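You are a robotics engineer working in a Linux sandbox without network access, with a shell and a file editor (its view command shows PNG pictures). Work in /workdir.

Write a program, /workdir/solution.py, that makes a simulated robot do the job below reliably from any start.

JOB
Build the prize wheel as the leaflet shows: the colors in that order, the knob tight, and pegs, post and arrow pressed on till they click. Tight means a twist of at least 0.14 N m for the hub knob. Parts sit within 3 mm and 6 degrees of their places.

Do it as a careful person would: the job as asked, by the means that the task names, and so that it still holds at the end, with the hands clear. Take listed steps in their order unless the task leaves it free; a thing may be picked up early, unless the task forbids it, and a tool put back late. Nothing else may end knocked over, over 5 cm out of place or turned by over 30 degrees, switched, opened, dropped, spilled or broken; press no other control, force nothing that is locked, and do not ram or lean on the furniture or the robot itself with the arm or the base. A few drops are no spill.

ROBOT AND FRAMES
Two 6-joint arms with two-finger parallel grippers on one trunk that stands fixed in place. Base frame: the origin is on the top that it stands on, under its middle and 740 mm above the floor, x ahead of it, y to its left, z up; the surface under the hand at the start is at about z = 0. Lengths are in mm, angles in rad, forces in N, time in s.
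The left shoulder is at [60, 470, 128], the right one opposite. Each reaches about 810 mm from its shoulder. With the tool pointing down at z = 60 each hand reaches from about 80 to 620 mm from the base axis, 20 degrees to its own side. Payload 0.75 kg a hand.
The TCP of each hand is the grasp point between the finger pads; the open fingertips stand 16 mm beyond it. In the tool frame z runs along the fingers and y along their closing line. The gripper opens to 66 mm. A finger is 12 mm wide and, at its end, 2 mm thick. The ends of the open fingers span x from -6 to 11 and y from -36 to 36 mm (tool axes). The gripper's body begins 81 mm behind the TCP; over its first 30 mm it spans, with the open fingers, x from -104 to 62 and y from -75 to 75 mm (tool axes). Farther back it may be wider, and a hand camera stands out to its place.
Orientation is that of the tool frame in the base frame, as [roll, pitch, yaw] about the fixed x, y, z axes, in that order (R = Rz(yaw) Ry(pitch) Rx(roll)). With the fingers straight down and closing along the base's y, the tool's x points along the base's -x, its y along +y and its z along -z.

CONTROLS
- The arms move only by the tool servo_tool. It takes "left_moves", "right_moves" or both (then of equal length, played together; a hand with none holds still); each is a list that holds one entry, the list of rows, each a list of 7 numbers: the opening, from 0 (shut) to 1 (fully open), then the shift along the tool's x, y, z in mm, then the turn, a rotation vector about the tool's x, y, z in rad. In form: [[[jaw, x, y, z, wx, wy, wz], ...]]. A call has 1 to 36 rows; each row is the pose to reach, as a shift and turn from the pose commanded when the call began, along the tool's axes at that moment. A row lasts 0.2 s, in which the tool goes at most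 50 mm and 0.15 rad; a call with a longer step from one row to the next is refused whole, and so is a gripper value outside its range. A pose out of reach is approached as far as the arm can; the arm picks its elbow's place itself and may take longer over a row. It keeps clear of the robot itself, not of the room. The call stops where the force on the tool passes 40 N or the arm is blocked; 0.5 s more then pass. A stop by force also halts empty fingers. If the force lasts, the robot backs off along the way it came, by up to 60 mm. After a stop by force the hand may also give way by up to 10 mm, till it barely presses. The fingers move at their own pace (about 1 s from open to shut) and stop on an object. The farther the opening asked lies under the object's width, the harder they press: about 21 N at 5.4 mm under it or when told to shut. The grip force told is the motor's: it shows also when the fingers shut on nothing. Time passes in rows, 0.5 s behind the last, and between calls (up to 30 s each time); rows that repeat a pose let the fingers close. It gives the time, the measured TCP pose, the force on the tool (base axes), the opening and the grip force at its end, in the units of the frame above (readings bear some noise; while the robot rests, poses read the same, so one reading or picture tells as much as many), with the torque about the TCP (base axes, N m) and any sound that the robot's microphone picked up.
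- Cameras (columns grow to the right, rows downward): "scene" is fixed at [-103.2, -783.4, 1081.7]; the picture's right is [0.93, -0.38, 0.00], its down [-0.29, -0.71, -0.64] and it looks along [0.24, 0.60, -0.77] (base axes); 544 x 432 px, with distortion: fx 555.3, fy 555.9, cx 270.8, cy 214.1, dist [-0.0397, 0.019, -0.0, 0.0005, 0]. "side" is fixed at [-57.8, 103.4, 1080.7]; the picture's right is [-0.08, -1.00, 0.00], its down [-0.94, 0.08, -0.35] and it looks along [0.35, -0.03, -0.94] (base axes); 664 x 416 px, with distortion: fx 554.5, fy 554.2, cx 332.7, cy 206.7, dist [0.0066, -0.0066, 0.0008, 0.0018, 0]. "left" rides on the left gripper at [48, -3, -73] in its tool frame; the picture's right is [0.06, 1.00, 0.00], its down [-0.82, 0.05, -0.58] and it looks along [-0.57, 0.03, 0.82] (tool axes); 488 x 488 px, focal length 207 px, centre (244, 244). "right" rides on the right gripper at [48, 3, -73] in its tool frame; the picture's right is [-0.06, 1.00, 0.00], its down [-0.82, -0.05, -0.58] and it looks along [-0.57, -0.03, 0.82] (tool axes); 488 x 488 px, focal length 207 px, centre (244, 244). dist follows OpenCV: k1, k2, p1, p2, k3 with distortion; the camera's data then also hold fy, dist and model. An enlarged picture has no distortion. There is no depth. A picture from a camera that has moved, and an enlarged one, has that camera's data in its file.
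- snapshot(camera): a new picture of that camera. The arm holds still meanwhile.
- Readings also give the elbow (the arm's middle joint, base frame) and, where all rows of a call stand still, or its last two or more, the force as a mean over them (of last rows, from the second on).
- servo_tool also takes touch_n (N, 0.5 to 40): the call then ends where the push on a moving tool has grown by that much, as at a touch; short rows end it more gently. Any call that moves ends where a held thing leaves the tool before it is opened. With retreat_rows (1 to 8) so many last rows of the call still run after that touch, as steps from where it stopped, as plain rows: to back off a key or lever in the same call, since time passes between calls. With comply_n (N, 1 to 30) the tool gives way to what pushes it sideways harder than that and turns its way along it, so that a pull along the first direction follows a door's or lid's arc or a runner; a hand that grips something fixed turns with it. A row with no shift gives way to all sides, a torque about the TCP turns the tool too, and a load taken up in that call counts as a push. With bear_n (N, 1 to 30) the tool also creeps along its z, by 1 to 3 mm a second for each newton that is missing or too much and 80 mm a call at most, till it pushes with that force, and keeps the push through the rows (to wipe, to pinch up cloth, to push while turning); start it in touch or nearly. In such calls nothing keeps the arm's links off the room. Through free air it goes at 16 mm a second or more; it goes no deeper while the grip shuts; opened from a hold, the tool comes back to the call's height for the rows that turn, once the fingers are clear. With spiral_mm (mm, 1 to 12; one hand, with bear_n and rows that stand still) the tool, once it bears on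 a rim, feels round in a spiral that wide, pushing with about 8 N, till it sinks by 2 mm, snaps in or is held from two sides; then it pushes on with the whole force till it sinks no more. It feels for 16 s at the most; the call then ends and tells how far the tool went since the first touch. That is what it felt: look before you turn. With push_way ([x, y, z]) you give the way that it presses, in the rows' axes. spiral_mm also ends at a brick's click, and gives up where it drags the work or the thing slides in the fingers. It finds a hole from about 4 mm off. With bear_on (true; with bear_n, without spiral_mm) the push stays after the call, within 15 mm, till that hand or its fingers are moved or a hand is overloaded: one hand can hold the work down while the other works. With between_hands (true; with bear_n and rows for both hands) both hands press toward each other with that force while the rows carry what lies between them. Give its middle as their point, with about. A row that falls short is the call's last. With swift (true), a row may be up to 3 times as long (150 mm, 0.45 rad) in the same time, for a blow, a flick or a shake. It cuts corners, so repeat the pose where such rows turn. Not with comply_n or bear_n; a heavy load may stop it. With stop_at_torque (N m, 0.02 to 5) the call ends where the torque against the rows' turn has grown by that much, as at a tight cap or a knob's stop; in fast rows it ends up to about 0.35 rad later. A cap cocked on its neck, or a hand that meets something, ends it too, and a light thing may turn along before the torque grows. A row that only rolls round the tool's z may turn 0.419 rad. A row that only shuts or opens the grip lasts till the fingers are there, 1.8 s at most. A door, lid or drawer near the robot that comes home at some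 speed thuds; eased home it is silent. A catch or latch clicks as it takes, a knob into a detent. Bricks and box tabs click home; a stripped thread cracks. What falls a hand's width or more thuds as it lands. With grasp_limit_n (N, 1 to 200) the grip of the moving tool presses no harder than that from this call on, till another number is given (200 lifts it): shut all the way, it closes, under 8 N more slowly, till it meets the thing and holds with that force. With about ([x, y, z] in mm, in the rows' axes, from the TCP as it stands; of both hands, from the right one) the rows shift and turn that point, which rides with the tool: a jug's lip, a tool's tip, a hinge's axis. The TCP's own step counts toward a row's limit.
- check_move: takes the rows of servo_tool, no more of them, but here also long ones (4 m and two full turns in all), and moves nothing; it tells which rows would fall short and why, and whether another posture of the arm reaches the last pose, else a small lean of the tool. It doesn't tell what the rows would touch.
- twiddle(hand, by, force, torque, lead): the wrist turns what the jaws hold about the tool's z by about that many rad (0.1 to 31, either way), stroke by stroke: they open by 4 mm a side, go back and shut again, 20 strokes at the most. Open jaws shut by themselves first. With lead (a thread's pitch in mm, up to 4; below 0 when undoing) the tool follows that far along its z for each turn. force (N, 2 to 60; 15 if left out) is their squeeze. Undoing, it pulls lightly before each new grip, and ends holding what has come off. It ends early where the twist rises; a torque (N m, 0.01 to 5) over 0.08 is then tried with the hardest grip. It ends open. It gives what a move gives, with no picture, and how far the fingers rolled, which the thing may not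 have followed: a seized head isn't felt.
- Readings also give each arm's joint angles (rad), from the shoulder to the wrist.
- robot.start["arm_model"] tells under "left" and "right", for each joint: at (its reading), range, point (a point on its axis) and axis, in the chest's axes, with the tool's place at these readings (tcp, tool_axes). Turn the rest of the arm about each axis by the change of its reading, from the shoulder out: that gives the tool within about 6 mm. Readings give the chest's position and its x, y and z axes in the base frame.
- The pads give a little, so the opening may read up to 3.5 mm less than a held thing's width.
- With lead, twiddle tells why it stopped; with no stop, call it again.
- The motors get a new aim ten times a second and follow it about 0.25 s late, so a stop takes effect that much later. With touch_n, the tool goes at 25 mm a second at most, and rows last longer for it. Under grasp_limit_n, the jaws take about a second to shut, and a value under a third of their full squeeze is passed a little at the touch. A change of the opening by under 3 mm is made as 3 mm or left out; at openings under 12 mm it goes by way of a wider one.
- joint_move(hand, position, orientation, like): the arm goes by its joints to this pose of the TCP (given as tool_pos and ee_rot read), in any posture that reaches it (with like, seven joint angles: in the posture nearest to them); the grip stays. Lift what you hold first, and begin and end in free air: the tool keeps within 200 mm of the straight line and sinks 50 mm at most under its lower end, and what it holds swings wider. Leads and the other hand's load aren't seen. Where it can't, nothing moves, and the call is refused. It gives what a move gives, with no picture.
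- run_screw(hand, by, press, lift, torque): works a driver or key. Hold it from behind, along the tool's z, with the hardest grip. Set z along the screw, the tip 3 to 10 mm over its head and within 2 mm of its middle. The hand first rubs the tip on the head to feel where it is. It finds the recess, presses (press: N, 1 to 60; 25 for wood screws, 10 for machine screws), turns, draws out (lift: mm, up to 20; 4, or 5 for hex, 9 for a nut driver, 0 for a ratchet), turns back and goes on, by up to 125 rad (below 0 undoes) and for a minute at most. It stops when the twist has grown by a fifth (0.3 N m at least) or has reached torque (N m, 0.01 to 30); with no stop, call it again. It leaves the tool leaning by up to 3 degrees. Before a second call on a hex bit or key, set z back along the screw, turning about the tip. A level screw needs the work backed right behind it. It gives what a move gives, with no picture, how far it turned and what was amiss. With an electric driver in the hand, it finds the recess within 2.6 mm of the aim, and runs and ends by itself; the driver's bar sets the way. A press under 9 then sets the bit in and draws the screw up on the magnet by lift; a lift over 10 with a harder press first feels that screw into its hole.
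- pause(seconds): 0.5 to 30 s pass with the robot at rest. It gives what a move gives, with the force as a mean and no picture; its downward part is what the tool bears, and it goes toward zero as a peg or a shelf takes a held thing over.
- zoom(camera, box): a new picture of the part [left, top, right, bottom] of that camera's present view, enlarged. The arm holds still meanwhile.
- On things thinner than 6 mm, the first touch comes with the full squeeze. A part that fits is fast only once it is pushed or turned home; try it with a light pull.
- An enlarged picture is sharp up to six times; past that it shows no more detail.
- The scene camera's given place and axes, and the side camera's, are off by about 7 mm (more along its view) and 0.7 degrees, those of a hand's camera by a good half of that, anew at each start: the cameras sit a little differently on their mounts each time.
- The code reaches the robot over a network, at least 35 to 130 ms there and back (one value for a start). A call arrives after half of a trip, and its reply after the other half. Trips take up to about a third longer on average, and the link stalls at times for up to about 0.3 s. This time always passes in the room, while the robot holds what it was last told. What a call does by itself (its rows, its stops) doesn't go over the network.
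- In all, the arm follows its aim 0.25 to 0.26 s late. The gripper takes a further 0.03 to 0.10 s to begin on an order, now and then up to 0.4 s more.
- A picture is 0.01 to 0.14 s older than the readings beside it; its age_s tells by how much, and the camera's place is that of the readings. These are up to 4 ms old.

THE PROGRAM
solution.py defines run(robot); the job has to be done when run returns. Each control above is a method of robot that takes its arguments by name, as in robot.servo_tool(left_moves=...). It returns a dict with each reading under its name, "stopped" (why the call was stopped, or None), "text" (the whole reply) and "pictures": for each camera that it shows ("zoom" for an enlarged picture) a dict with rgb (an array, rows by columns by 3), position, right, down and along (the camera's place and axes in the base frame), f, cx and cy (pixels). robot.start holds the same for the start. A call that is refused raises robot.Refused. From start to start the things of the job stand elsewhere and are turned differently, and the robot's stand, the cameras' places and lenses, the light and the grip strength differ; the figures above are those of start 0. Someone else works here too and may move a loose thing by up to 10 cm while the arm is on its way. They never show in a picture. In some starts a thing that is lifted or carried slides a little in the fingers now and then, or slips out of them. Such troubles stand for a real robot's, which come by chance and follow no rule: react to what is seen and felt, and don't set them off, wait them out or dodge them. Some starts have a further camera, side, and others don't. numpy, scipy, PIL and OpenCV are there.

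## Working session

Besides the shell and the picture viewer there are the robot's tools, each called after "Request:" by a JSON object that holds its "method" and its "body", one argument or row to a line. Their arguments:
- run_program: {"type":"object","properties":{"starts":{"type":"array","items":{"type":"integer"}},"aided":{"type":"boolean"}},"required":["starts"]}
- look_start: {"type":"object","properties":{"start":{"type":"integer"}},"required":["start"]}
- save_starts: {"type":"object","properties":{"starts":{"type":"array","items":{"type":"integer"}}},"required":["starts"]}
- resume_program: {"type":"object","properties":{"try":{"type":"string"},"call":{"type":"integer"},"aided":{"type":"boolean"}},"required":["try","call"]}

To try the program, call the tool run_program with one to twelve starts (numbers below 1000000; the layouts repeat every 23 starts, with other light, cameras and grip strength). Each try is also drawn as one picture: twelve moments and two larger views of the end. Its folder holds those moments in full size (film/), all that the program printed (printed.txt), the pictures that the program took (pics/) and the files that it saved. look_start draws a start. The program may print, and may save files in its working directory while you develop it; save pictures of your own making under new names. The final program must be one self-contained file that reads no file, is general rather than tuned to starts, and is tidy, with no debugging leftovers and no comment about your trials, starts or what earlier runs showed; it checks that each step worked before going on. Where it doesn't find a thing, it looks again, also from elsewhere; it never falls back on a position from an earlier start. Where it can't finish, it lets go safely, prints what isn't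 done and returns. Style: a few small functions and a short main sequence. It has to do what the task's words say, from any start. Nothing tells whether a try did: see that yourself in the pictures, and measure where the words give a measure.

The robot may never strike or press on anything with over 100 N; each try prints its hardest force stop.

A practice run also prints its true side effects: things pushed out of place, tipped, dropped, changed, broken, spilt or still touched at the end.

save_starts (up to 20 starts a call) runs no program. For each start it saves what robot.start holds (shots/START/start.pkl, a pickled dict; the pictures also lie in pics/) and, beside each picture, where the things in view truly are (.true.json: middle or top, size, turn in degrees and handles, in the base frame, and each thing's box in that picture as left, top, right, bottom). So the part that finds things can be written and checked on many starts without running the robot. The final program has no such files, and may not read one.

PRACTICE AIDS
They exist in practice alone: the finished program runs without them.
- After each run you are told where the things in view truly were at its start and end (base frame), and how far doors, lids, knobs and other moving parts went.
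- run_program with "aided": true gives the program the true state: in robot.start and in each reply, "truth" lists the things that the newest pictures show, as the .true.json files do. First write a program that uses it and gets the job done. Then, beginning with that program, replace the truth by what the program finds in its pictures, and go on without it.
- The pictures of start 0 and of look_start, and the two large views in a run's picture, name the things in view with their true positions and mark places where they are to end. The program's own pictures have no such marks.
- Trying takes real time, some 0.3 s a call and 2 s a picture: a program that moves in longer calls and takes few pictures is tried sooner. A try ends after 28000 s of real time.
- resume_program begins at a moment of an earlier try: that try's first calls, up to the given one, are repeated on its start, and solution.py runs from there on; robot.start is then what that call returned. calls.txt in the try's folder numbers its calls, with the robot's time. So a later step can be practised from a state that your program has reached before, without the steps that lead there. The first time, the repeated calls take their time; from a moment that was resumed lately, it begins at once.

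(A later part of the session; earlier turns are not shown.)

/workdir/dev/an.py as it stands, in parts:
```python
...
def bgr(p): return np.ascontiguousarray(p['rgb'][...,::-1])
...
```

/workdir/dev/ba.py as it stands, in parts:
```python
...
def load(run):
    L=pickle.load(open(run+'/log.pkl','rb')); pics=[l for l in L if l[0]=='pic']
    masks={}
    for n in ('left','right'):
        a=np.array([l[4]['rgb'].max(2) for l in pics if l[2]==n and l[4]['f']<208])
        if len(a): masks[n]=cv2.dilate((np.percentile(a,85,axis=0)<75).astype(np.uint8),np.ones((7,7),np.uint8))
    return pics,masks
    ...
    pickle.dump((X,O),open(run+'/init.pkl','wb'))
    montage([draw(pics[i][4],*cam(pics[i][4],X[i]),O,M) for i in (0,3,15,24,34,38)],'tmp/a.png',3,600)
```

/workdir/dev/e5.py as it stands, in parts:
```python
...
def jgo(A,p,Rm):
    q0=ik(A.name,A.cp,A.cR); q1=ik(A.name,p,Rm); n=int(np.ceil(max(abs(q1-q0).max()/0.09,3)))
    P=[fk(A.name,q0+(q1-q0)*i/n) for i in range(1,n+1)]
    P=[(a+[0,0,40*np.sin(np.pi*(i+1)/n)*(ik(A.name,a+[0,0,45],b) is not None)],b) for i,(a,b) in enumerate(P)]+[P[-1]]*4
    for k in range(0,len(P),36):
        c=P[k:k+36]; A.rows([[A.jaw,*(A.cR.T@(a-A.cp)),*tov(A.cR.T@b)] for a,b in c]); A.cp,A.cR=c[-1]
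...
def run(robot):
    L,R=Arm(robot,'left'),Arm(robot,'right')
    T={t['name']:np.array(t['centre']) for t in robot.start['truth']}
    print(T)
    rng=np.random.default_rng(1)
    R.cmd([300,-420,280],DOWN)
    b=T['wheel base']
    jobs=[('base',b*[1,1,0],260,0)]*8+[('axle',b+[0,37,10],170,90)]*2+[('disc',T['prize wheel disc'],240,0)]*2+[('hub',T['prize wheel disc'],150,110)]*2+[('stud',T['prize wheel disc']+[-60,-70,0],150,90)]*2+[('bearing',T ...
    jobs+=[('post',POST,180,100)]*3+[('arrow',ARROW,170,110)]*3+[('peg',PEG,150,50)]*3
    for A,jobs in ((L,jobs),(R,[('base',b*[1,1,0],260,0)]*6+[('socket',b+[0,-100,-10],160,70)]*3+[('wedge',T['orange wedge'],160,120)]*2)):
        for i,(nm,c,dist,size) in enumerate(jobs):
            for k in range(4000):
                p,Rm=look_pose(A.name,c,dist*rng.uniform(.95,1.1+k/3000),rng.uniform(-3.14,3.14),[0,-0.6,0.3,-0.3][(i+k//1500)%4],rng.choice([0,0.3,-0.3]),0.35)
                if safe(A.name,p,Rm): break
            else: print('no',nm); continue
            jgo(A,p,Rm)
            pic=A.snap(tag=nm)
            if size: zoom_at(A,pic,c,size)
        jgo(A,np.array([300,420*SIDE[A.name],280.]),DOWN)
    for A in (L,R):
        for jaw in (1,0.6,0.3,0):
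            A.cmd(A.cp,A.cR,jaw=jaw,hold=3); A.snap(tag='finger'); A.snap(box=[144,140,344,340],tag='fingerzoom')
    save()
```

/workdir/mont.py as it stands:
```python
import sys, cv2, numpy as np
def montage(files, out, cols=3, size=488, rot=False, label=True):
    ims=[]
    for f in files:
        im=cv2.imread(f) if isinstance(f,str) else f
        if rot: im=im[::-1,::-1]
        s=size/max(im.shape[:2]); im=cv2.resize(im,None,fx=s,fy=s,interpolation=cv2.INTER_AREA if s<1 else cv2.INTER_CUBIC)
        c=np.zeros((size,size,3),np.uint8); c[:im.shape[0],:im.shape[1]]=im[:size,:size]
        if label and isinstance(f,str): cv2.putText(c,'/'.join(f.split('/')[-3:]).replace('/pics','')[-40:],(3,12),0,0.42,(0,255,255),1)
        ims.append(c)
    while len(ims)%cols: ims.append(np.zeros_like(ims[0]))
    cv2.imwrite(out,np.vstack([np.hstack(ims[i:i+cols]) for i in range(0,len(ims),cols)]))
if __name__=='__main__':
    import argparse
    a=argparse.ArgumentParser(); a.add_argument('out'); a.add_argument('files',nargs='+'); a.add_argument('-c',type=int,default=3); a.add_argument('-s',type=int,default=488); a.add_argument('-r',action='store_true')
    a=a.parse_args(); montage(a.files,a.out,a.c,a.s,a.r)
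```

Request:
{"method": "run_program", "body": {
  "starts": [4],
  "aided": true
}}

```text
start 4: the program crashed; ended at 35 s after 15 calls; force stops 0; side effects: none; picture: runs/007_start4/film.png
truly, at the start (base frame, mm): wheel base middle [340.0, 47.0, 37.0], turned -90.0 degrees; thrust bearing middle [114.0, 198.0, 6.0], turned -34.0 degrees; prize wheel disc middle [481.0, 421.0, 15.0], turned -63.0 degrees; red wedge middle [126.0, -304.0, 7.0], turned 180.0 degrees; blue wedge middle [415.0, -174.0, 7.0], turned -135.0 degrees; yellow wedge middle [83.0, -79.0, 7.0], turned 93.0 degrees; purple wedge middle [252.0, -341.0, 7.0], turned -177.0 degrees; orange wedge middle [291.0, -191.0, 7.0], turned -87.0 degrees; green wedge middle [542.0, -285.0, 7.0], turned -135.0 degrees; wheel peg middle [308.0, 404.0, 7.0], turned -43.0 degrees; wheel peg middle [269.0, 283.0, 7.0], turned -106.0 degrees; wheel peg middle [181.0, -10.0, 7.0], turned -32.0 degrees; wheel peg middle [341.0, -118.0, 7.0], turned -75.0 degrees; wheel peg middle [235.0, 223.0, 7.0], turned 86.0 degrees; wheel peg middle [227.0, 1.0, 7.0], turned -83.0 degrees; hub knob middle [94.0, 276.0, 11.0], turned -82.0 degrees
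truly, at the end (base frame, mm): wheel base middle [340.0, 47.0, 37.0], turned -90.0 degrees; thrust bearing middle [114.0, 198.0, 6.0], turned -34.0 degrees; prize wheel disc middle [481.0, 421.0, 15.0], turned -63.0 degrees; red wedge middle [126.0, -304.0, 7.0], turned 180.0 degrees; blue wedge middle [415.0, -174.0, 7.0], turned -135.0 degrees; yellow wedge middle [83.0, -79.0, 7.0], turned 93.0 degrees; purple wedge middle [252.0, -341.0, 7.0], turned -177.0 degrees; orange wedge middle [291.0, -191.0, 7.0], turned -87.0 degrees; green wedge middle [542.0, -285.0, 7.0], turned -135.0 degrees; wheel peg middle [308.0, 404.0, 7.0], turned -43.0 degrees; wheel peg middle [269.0, 283.0, 7.0], turned -106.0 degrees; wheel peg middle [181.0, -10.0, 7.0], turned -32.0 degrees; wheel peg middle [341.0, -118.0, 7.0], turned -75.0 degrees; wheel peg middle [235.0, 223.0, 7.0], turned 86.0 degrees; wheel peg middle [227.0, 1.0, 7.0], turned -83.0 degrees; hub knob middle [94.0, 276.0, 11.0], turned -82.0 degrees
{'wheel base': array([340.,  47.,  37.]), 'thrust bearing': array([114., 198.,   6.]), 'prize wheel disc': array([481., 421.,  15.]), 'red wedge': array([ 126., -304.,    7.]), 'blue wedge': array([ 415., -174.,    7.]), 'yellow wedge': array([ 83., -79.,   7.]), 'purple wedge': array([ 252., -341.,    7.]), 'orange wedge': array([ 291., -191.,    7.]), 'green wedge': array([ 542., -285.,    7.]), 'wheel peg': array([227.,   1.,   7.]), 'hub knob': array([ 94., 276.,  11.])}
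Traceback (most recent call last):
  File "solution.py", line 97, in run
    jgo(A,p,Rm)
    ~~~^^^^^^^^
  File "solution.py", line 78, in jgo
    c=P[k:k+36]; A.rows([[A.jaw,*(A.cR.T@(a-A.cp)),*tov(A.cR.T@b)] for a,b in c]); A.cp,A.cR=c[-1]
                 ~~~~~~^^^^^^^^^^^^^^^^^^^^^^^^^^^^^^^^^^^^^^^^^^^^^^^^^^^^^^^^^^
  File "solution.py", line 21, in rows
    r=s.robot.servo_tool(**{s.name+'_moves':[[[float(x) for x in w] for w in rows]]}, **k); s.take(r)
Refused: row 11 steps farther than a row can; nothing moved
```

```bash
cd /workdir; python3 - <<'EOF'
import sys; sys.path.insert(0,'dev')
from an import *
L=pickle.load(open('runs/007_start4/log.pkl','rb')); pics=[l for l in L if l[0]=='pic']
z=[(i,bgr(l[4])) for i,l in enumerate(pics) if l[3]=='zoom']
for i,im in z: cv2.putText(im,str(i),(5,25),0,0.8,(0,0,255),2)
montage([a for i,a in z],'tmp/a.png',6,330)
print(set(str(t) for l in pics for t in l[6] if 'post' in t['name'] or 'arrow' in t['name']))
EOF
```

```text
Traceback (most recent call last):
  File "<stdin>", line 3, in <module>
FileNotFoundError: [Errno 2] No such file or directory: 'runs/007_start4/log.pkl'
```

View /workdir/tmp/a.png

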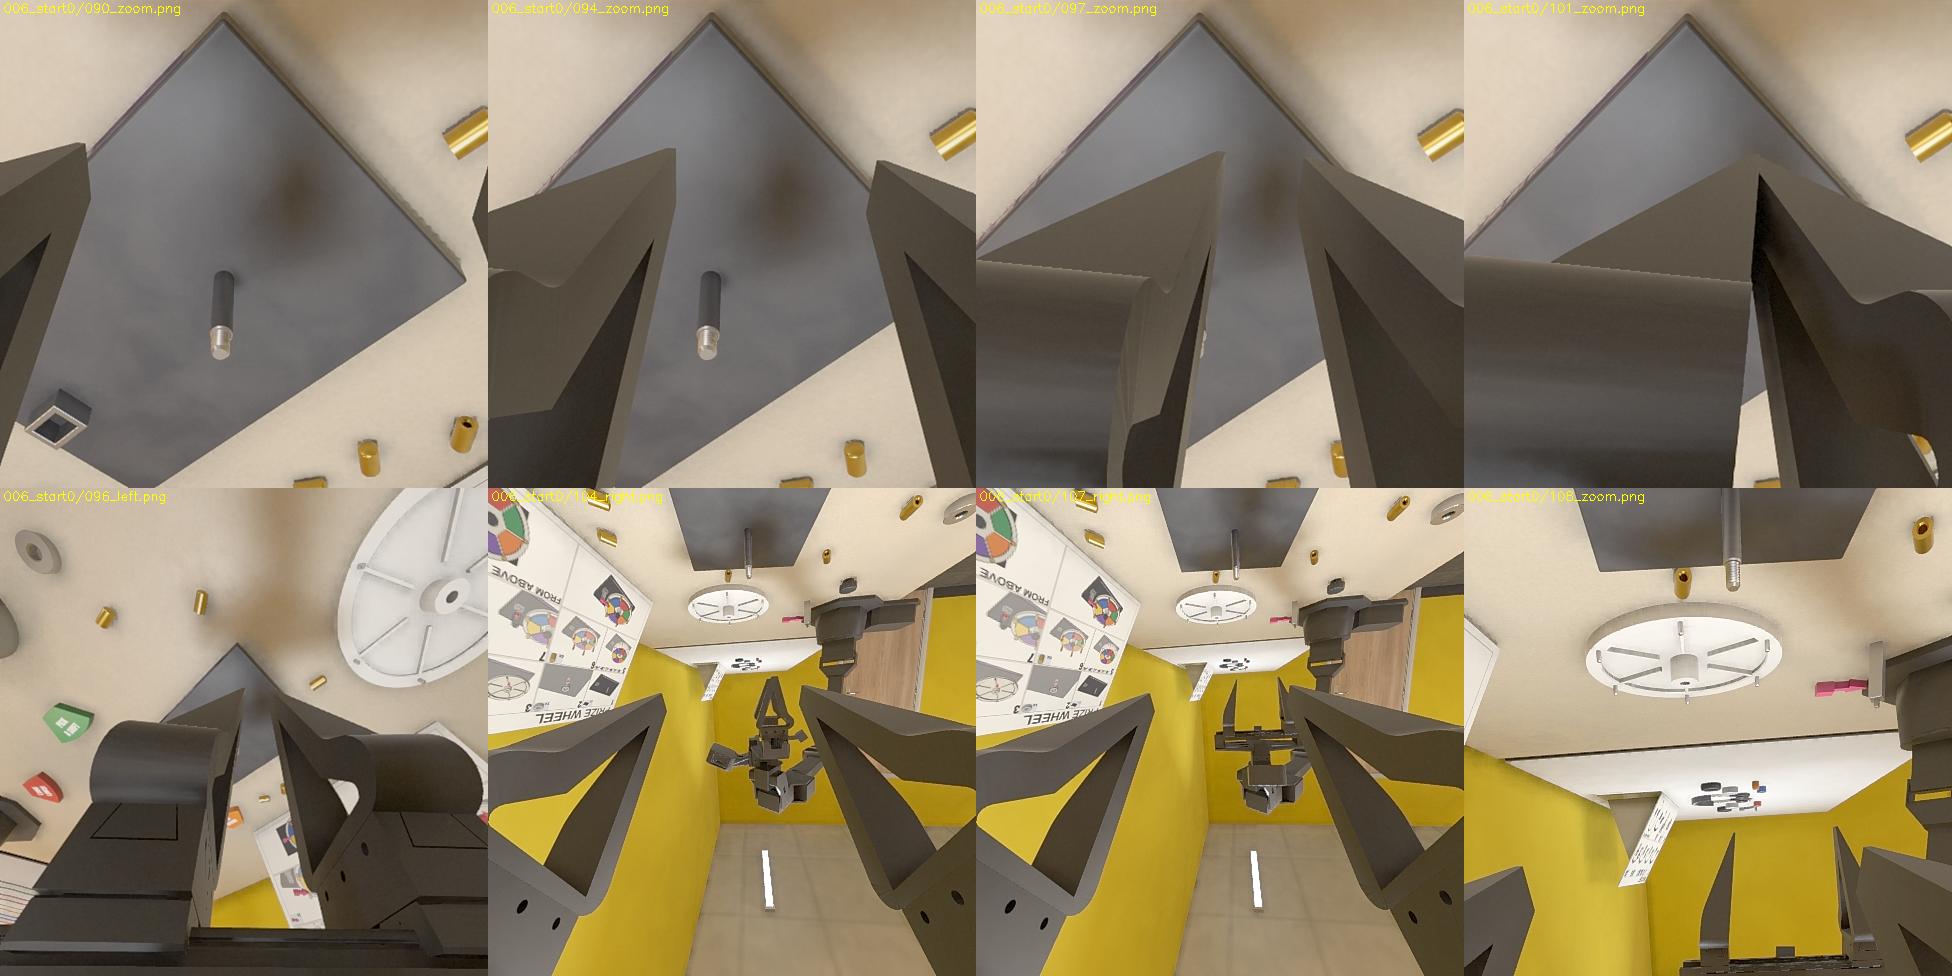

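```bash
cd /workdir; sed -i 's/range(0,len(P),36)/range(0,len(P),20)/; s/P\[k:k+36\]/P[k:k+20]/; s/max()\/0.09,3/max()\/0.075,4/' dev/e5.py; (cat dev/base.py; echo "POST=np.array([236,333,35]); ARROW=np.array([405,261,7]); PEG=np.array([235,223,7])"; cat dev/e5.py) | sed 's/    print(T)//' > solution.py
```

```text
(no output)
```

Request:
{"method": "run_program", "body": {
  "starts": [4],
  "aided": true
}}

```text
start 4: the program ran to its end; ended at 347 s after 183 calls; force stops 0; side effects: none; picture: runs/008_start4/film.png
truly, at the start (base frame, mm): wheel base middle [340.0, 47.0, 37.0], turned -90.0 degrees; thrust bearing middle [114.0, 198.0, 6.0], turned -34.0 degrees; prize wheel disc middle [481.0, 421.0, 15.0], turned -63.0 degrees; red wedge middle [126.0, -304.0, 7.0], turned 180.0 degrees; blue wedge middle [415.0, -174.0, 7.0], turned -135.0 degrees; yellow wedge middle [83.0, -79.0, 7.0], turned 93.0 degrees; purple wedge middle [252.0, -341.0, 7.0], turned -177.0 degrees; orange wedge middle [291.0, -191.0, 7.0], turned -87.0 degrees; green wedge middle [542.0, -285.0, 7.0], turned -135.0 degrees; wheel peg middle [308.0, 404.0, 7.0], turned -43.0 degrees; wheel peg middle [269.0, 283.0, 7.0], turned -106.0 degrees; wheel peg middle [181.0, -10.0, 7.0], turned -32.0 degrees; wheel peg middle [341.0, -118.0, 7.0], turned -75.0 degrees; wheel peg middle [235.0, 223.0, 7.0], turned 86.0 degrees; wheel peg middle [227.0, 1.0, 7.0], turned -83.0 degrees; hub knob middle [94.0, 276.0, 11.0], turned -82.0 degrees
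truly, at the end (base frame, mm): wheel base middle [340.0, 47.0, 37.0], turned -90.0 degrees; thrust bearing middle [114.0, 198.0, 6.0], turned -34.0 degrees; prize wheel disc middle [481.0, 421.0, 15.0], turned -63.0 degrees; red wedge middle [126.0, -304.0, 7.0], turned 180.0 degrees; blue wedge middle [415.0, -174.0, 7.0], turned -135.0 degrees; yellow wedge middle [83.0, -79.0, 7.0], turned 93.0 degrees; purple wedge middle [252.0, -341.0, 7.0], turned -177.0 degrees; orange wedge middle [291.0, -191.0, 7.0], turned -87.0 degrees; green wedge middle [542.0, -285.0, 7.0], turned -135.0 degrees; wheel peg middle [308.0, 404.0, 7.0], turned -43.0 degrees; wheel peg middle [269.0, 283.0, 7.0], turned -106.0 degrees; wheel peg middle [181.0, -10.0, 7.0], turned -32.0 degrees; wheel peg middle [341.0, -118.0, 7.0], turned -75.0 degrees; wheel peg middle [235.0, 223.0, 7.0], turned 86.0 degrees; wheel peg middle [227.0, 1.0, 7.0], turned -83.0 degrees; hub knob middle [94.0, 276.0, 11.0], turned -82.0 degrees
```

```bash
cd /workdir; python3 - <<'EOF'
import sys; sys.path.insert(0,'dev')
from an import *
L=pickle.load(open('runs/008_start4/log.pkl','rb')); pics=[l for l in L if l[0]=='pic']
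z=[(i,bgr(l[4])) for i,l in enumerate(pics) if l[3]=='zoom']
for i,im in z: cv2.putText(im,str(i),(5,25),0,0.8,(0,0,255),2)
montage([a for i,a in z],'tmp/a.png',6,330)
print(set(str(t) for l in pics for t in l[6] if 'post' in t['name'] or 'arrow' in t['name']))
EOF
```

```text
set()
```

View /workdir/tmp/a.png

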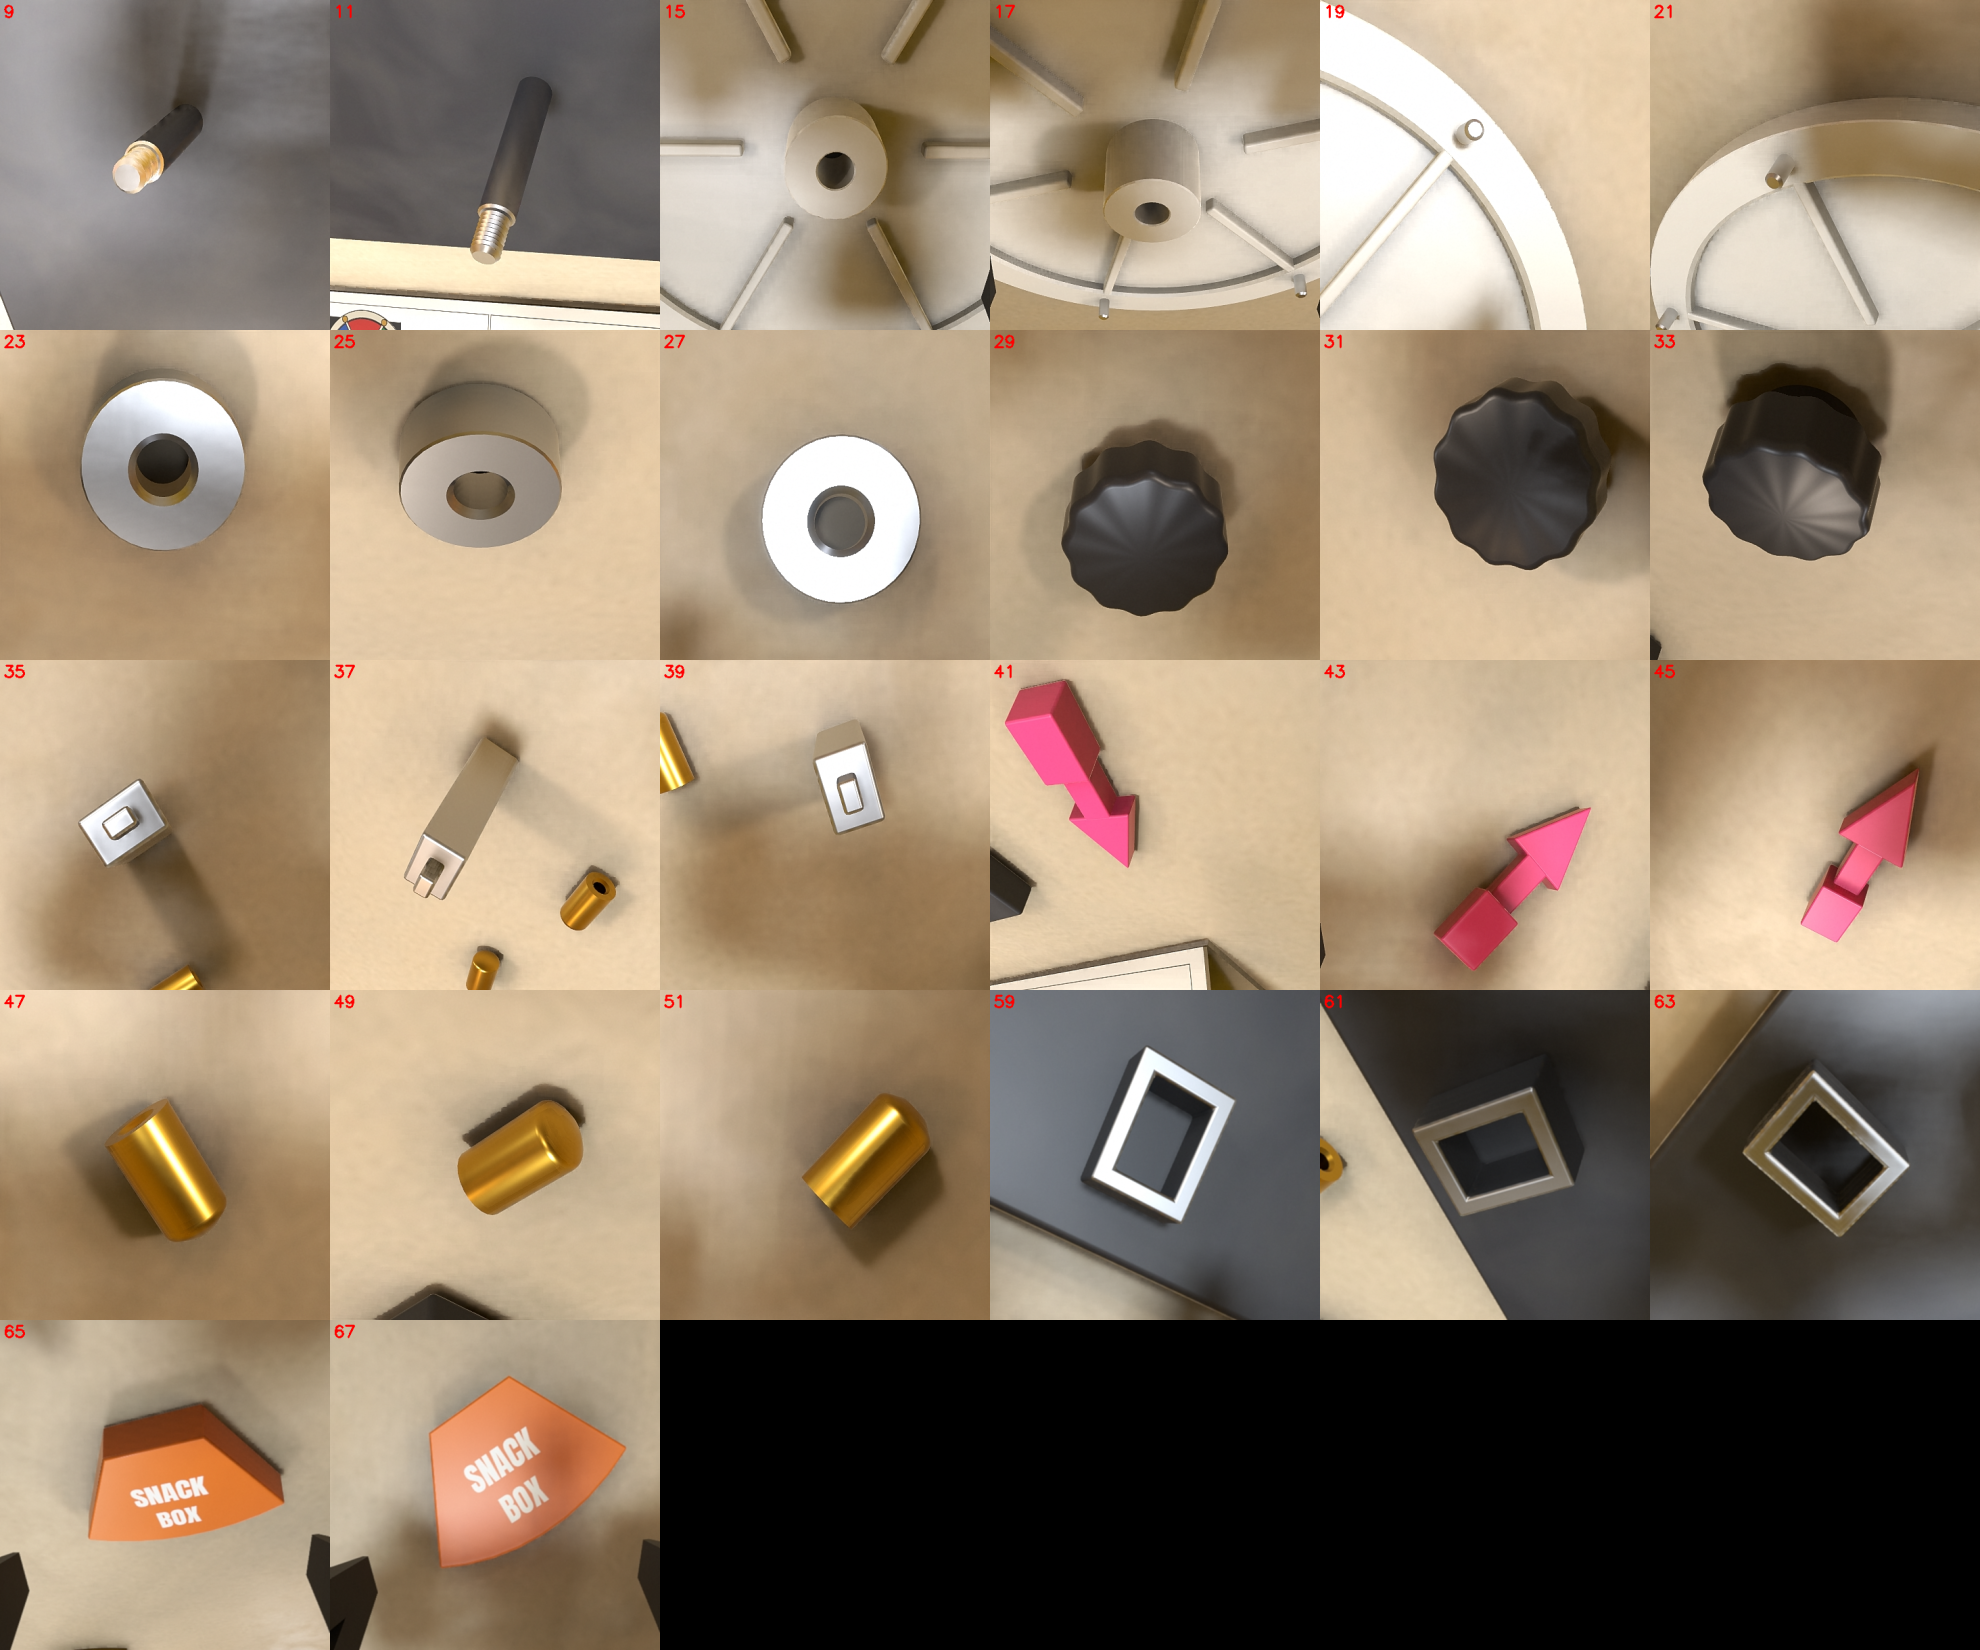

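```bash
cd /workdir; ls -R src dev | head -50; cat src/*.py
```

```text
dev:
an.py
ba.py
ba2.py
base.py
e1.py
e2.py
e3.py
e4.py
e5.py
edge.py
km.py
km2.py

src:
a_geo.py
b_shapes.py
c_fit.py
"""Builds the prize wheel: bearing, disc, knob, wedges, pegs, post and arrow, in the leaflet's order."""
import itertools

import cv2
import numpy as np
from scipy import ndimage, optimize
from scipy.spatial.transform import Rotation

# ---------------------------------------------------------------- poses (4 x 4 matrices, mm and rad)

X, Y, Z = np.eye(3)


class Trouble(Exception):
    """A step did not work out."""


def pose(place=(0, 0, 0), turn=(0, 0, 0)):
    out = np.eye(4)
    out[:3, :3] = cv2.Rodrigues(np.array(turn, float))[0]
    out[:3, 3] = place
    return out


def inv(t):
    return np.linalg.inv(t)


def turn_of(t):
    return Rotation.from_matrix(t[:3, :3]).as_rotvec()


def yaw_of(t):
    return np.arctan2(t[1, 0], t[0, 0])


def flat(x, y, yaw=0.0, z=0.0):
    return pose((x, y, z), Z * yaw)


def apply(t, points):
    return np.asarray(points, float) @ t[:3, :3].T + t[:3, 3]


def nudge(t, step):
    """The pose shifted by step[:3] and turned by step[3:] about its own origin, in base axes."""
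    out = pose(turn=step[3:]) @ t
    out[:3, 3] = t[:3, 3] + step[:3]
    return out


def gap(a, b):
    """The step that nudges pose a to pose b."""
    return np.r_[b[:3, 3] - a[:3, 3], turn_of(b @ inv(a))]


def raised(t, height):
    return pose(Z * height) @ t


def wrap(angle, period=2 * np.pi):
    return (angle + period / 2) % period - period / 2


def norm(v):
    return np.linalg.norm(v, axis=-1)


# ---------------------------------------------------------------- the arm's kinematics

SIDE = {"left": 1, "right": -1}
UPPER, FORE, HAND = np.array([60.0, 0, 300]), 300.0, 199.7
LIMITS = np.array([[-3.05, -1.81, 0.03, -3.05, -1.83, -3.05], [3.05, 1.22, 3.10, 3.05, 2.19, 3.05]])
FLANGE = pose(turn=Y * np.pi / 2)
DOWN = pose(turn=Y * np.pi)
CAMERA = {"left": pose((47.7, -2.9, -72.6), (-0.4903, -0.4619, 1.4598)),
          "right": pose((47.7, 2.9, -72.6), (-0.4697, -0.4979, 1.5746))}


def shoulder(name):
    return np.array([60.0, 470 * SIDE[name], 128])


def forward(name, q):
    t = pose(shoulder(name), Z * q[0]) @ pose(turn=Y * q[1]) @ pose(UPPER, Y * (q[2] - np.pi / 2))
    return t @ pose(X * FORE, X * q[3]) @ pose(turn=Y * q[4]) @ pose(X * HAND, X * q[5]) @ FLANGE


def backward(name, t):
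    """The joint angles, elbow up, that give this tool pose; None out of reach."""
    wrist = t[:3, 3] - t[:3, 2] * HAND - shoulder(name)
    span, upper = norm(wrist), norm(UPPER)
    if not 20 < span < upper + FORE - 0.01:
        return None
    heading, rise = np.arctan2(wrist[1], wrist[0]), np.arcsin(wrist[2] / span)
    first = rise + np.arccos((upper ** 2 + span ** 2 - FORE ** 2) / (2 * upper * span))
    second = rise - np.arccos((FORE ** 2 + span ** 2 - upper ** 2) / (2 * FORE * span))
    lean = np.arctan2(UPPER[2], UPPER[0]) - first
    m = (pose(turn=Z * heading) @ pose(turn=-Y * second)).T @ t @ FLANGE.T
    return np.array([heading, lean, np.pi / 2 - lean - second, np.arctan2(m[1, 0], -m[2, 0]),
                     np.arccos(np.clip(m[0, 0], -1, 1)), np.arctan2(m[0, 1], m[0, 2])])


# ---------------------------------------------------------------- the shapes of the parts

class Prism:
    """A convex outline drawn up from one height to another. A hole shows only its mouth."""

    def __init__(self, outline, low, high, hole=False, hides=True, foot=True):
        self.corners, self.low, self.high = np.array(outline, float), low, high
        self.hole, self.hides, self.foot = hole, hides and not hole, foot
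        sides = np.roll(self.corners, -1, 0) - self.corners
        self.lengths = norm(sides)
        self.ways = sides / self.lengths[:, None]
        self.normals = self.ways[:, ::-1] * [1, -1]
        self.sharp = (self.ways * np.roll(self.ways, 1, 0)).sum(1) < 0.8

    @property
    def points(self):
        return np.concatenate([np.insert(self.corners, 2, z, 1) for z in (self.low, self.high)])

    def edges(self, eye, step):
        facing = ((eye[:2] - self.corners) * self.normals).sum(1) > 0
        ends = np.r_[0, np.cumsum(self.lengths)]
        count = max(12, int(ends[-1] / step))
        run = (np.arange(count) + 0.5) * ends[-1] / count
        side = np.searchsorted(ends, run) - 1
        rim = self.corners[side] + self.ways[side] * (run - ends[side])[:, None]
        wall = facing[side] & (not self.hole)
        top, bottom = wall | (eye[2] > self.high), (wall & self.foot) | (eye[2] < self.low)
        points = [np.insert(rim[top], 2, self.high, 1), np.insert(rim[bottom], 2, self.low, 1)]
        ways = [np.insert(self.ways[side][shown], 2, 0, 1) for shown in (top, bottom)]
        count = 0 if self.hole else int((self.high - self.low) / step)
        heights = self.low + (np.arange(count) + 0.5) * (self.high - self.low) / max(count, 1)
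        for corner in self.corners[(facing != np.roll(facing, 1)) | (facing & self.sharp)]:
            points.append(np.c_[np.tile(corner, (count, 1)), heights])
            ways.append(np.tile(Z, (count, 1)))
        return np.concatenate(points), np.concatenate(ways)

    def depths(self, points):
        """How far the points lie outside each face."""
        return np.c_[points[:, :2] @ self.normals.T - (self.normals * self.corners).sum(1),
                     points[:, 2] - self.high, self.low - points[:, 2]]

    def blocks(self, eye, points):
        near = self.depths(points) + 0.25
        change = self.depths(eye[None]) + 0.25 - near
        crossing = -near / np.where(abs(change) < 1e-9, 1e-9, change)
        return np.where(change < 0, crossing, 0).max(1).clip(0) < np.where(change >= 0, crossing, 1).min(1).clip(None, 1)


def ring(radius, count, phase=0.0):
    angles = phase + np.arange(count) * 2 * np.pi / count
    return np.c_[np.cos(angles), np.sin(angles)] * radius


def circle(radius, centre=(0, 0)):
    return ring(radius, 96 if radius > 50 else 40) + centre


def box(length, width, centre=(0, 0)):
    return np.array([[1, -1], [1, 1], [-1, 1], [-1, -1]]) * [length / 2, width / 2] + centre


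# ---------------------------------------------------------------- pictures, and fitting shapes to their edges

class View:
    """A picture with its camera's pose and, for a hand camera, the mask of the hand's own fingers."""

    def __init__(self, picture):
        self.rgb = picture["rgb"]
        self.smooth = cv2.GaussianBlur(np.sqrt(self.rgb.astype(np.float32) + 8) * 20, (0, 0), 0.7)
        self.focal, self.centre = picture["f"], np.array([picture["cx"], picture["cy"]])
        axes = np.array([picture["right"], picture["down"], picture["along"]]).T
        self.camera = pose(picture["position"], Rotation.from_matrix(axes).as_rotvec())
        self.free = np.ones(self.rgb.shape[:2], np.uint8)

    @property
    def eye(self):
        return self.camera[:3, 3]

    def pixel(self, points):
        local = apply(inv(self.camera), points)
        return local[..., :2] / np.maximum(local[..., 2:], 1e-3) * self.focal + self.centre

    def on_level(self, pixels, height):
        """The points at this height that the pixels show."""
        rays = np.insert((np.asarray(pixels, float) - self.centre) / self.focal, 2, 1, -1) @ self.camera[:3, :3].T
        return self.eye + rays * ((height - self.eye[2]) / np.minimum(rays[..., 2:], -1e-3))

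    def sees(self, points):
        return self.sample(self.free, self.pixel(points)[None], cv2.BORDER_CONSTANT)[0] > 0

    def sample(self, image, pixels, border=cv2.BORDER_REPLICATE):
        grid = np.clip(pixels - 0.5, -1e4, 1e4).astype(np.float32)
        return cv2.remap(image, grid[..., 0], grid[..., 1], cv2.INTER_LINEAR, borderMode=border)

    def cover(self, points, margin=2):
        """Masks out a convex thing."""
        hull = cv2.convexHull(np.clip(self.pixel(points), -2e4, 2e4).astype(np.int32))
        cv2.fillConvexPoly(self.free, hull, 0)
        cv2.polylines(self.free, [hull], True, 0, 2 * margin)

    def edges_near(self, pixels, normals, reach):
        """The offsets along the normals, and the strengths, of the three strongest edges within reach."""
        steps = np.arange(-reach - 1.5, reach + 1.6, 0.5)
        line = pixels[:, None] + normals[:, None] * steps[:, None]
        along = normals[:, None, ::-1] * [1, -1]
        profile = sum(self.sample(self.smooth, line + along * k) for k in (-2.4, -1.2, 0, 1.2, 2.4)) / 5
        slope = norm(profile[:, 2:] - profile[:, :-2])
        peaks = np.where((slope[:, 1:-1] >= slope[:, :-2]) & (slope[:, 1:-1] > slope[:, 2:]), slope[:, 1:-1], 0)
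        best, rows = np.argsort(-peaks, 1)[:, :3], np.arange(len(pixels))[:, None]
        before, top, after = (slope[rows, best + k] for k in range(3))
        return steps[best + 2] + 0.25 * (before - after) / np.minimum(before - 2 * top + after, -1e-6), peaks[rows, best]


def visible_edges(view, shape, where, others=()):
    """Points on the edges of a shape that the view shows, and their directions, in the shape's frame."""
    eye = apply(inv(where), view.eye)
    step = max(0.7, 5 * norm(eye) / view.focal)
    points, ways = (np.concatenate(a) for a in zip(*(prism.edges(eye, step) for prism in shape)))
    seen = view.sees(apply(where, points))
    for solid, place in [(shape, where), *others]:
        for prism in solid:
            if prism.hides and seen.any():
                seen[seen] = ~prism.blocks(apply(inv(place), view.eye), apply(inv(place) @ where, points[seen]))
    return points[seen], ways[seen]


class Fit:
    """A fitted pose, the information on it, and the number and share of edge points that support it."""

    def __init__(self, where, info, count, share):
        self.pose, self.info, self.count, self.share = where, info, count, share


def fit(views, shape, guess, slack, reach, others=(), start=None):
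    """Moves a shape from its guessed pose till its edges lie on the views' edges.

    slack: how far it may be off, as standard deviations of a nudge; reach: how far to seek edges, in mm."""
    where, prior = guess if start is None else start, np.diag(1 / np.square(slack))
    info, count, total = np.zeros((6, 6)), 0, 0
    for shrink in (1, 0.6, 0.35, 0.2, 0.1, 0):
        found = []
        for view in views:
            points, ways = visible_edges(view, shape, where, others)
            if len(points):
                width = max(2.0, shrink * reach * view.focal / norm(where[:3, 3] - view.eye))
                pixels = view.pixel(apply(where, points))
                normals = (view.pixel(apply(where, points + ways * 0.1)) - pixels)[:, ::-1] * [1, -1]
                normals /= norm(normals)[:, None] + 1e-9
                found.append((view, points, pixels, normals, width, *view.edges_near(pixels, normals, width)))
        for _ in range(4):
            info, pull, count, total = np.zeros((6, 6)), np.zeros(6), 0, 0
            for view, points, pixels, normals, width, offsets, strengths in found:
                world = apply(where, points)
                local = apply(inv(view.camera), world)
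                misses = offsets - ((view.pixel(world) - pixels) * normals).sum(1)[:, None]
                weights = np.clip(strengths / 6 - 0.3, 0, 1) * np.sqrt(strengths / (strengths[:, :1] + 1e-6))
                weights = weights / (1 + (misses / max(0.7, width / 3)) ** 2) ** 2
                pick = np.arange(len(points)), weights.argmax(1)
                slope = np.c_[normals, -(normals * local[:, :2]).sum(1) / local[:, 2]] * view.focal / local[:, 2:]
                slope = slope @ view.camera[:3, :3].T
                jacobian = np.c_[slope, np.cross(world - where[:3, 3], slope)]
                weight = weights[pick] / max(0.7, width / 3) ** 2
                info += jacobian.T @ (jacobian * weight[:, None])
                pull += jacobian.T @ (weight * misses[pick])
                count += ((abs(misses) < 1.2) & (strengths > 3)).any(1).sum()
                total += len(points)
            where = nudge(where, np.linalg.solve(info + prior, pull + prior @ gap(where, guess)))
    return Fit(where, info, count, count / max(total, 1))
```

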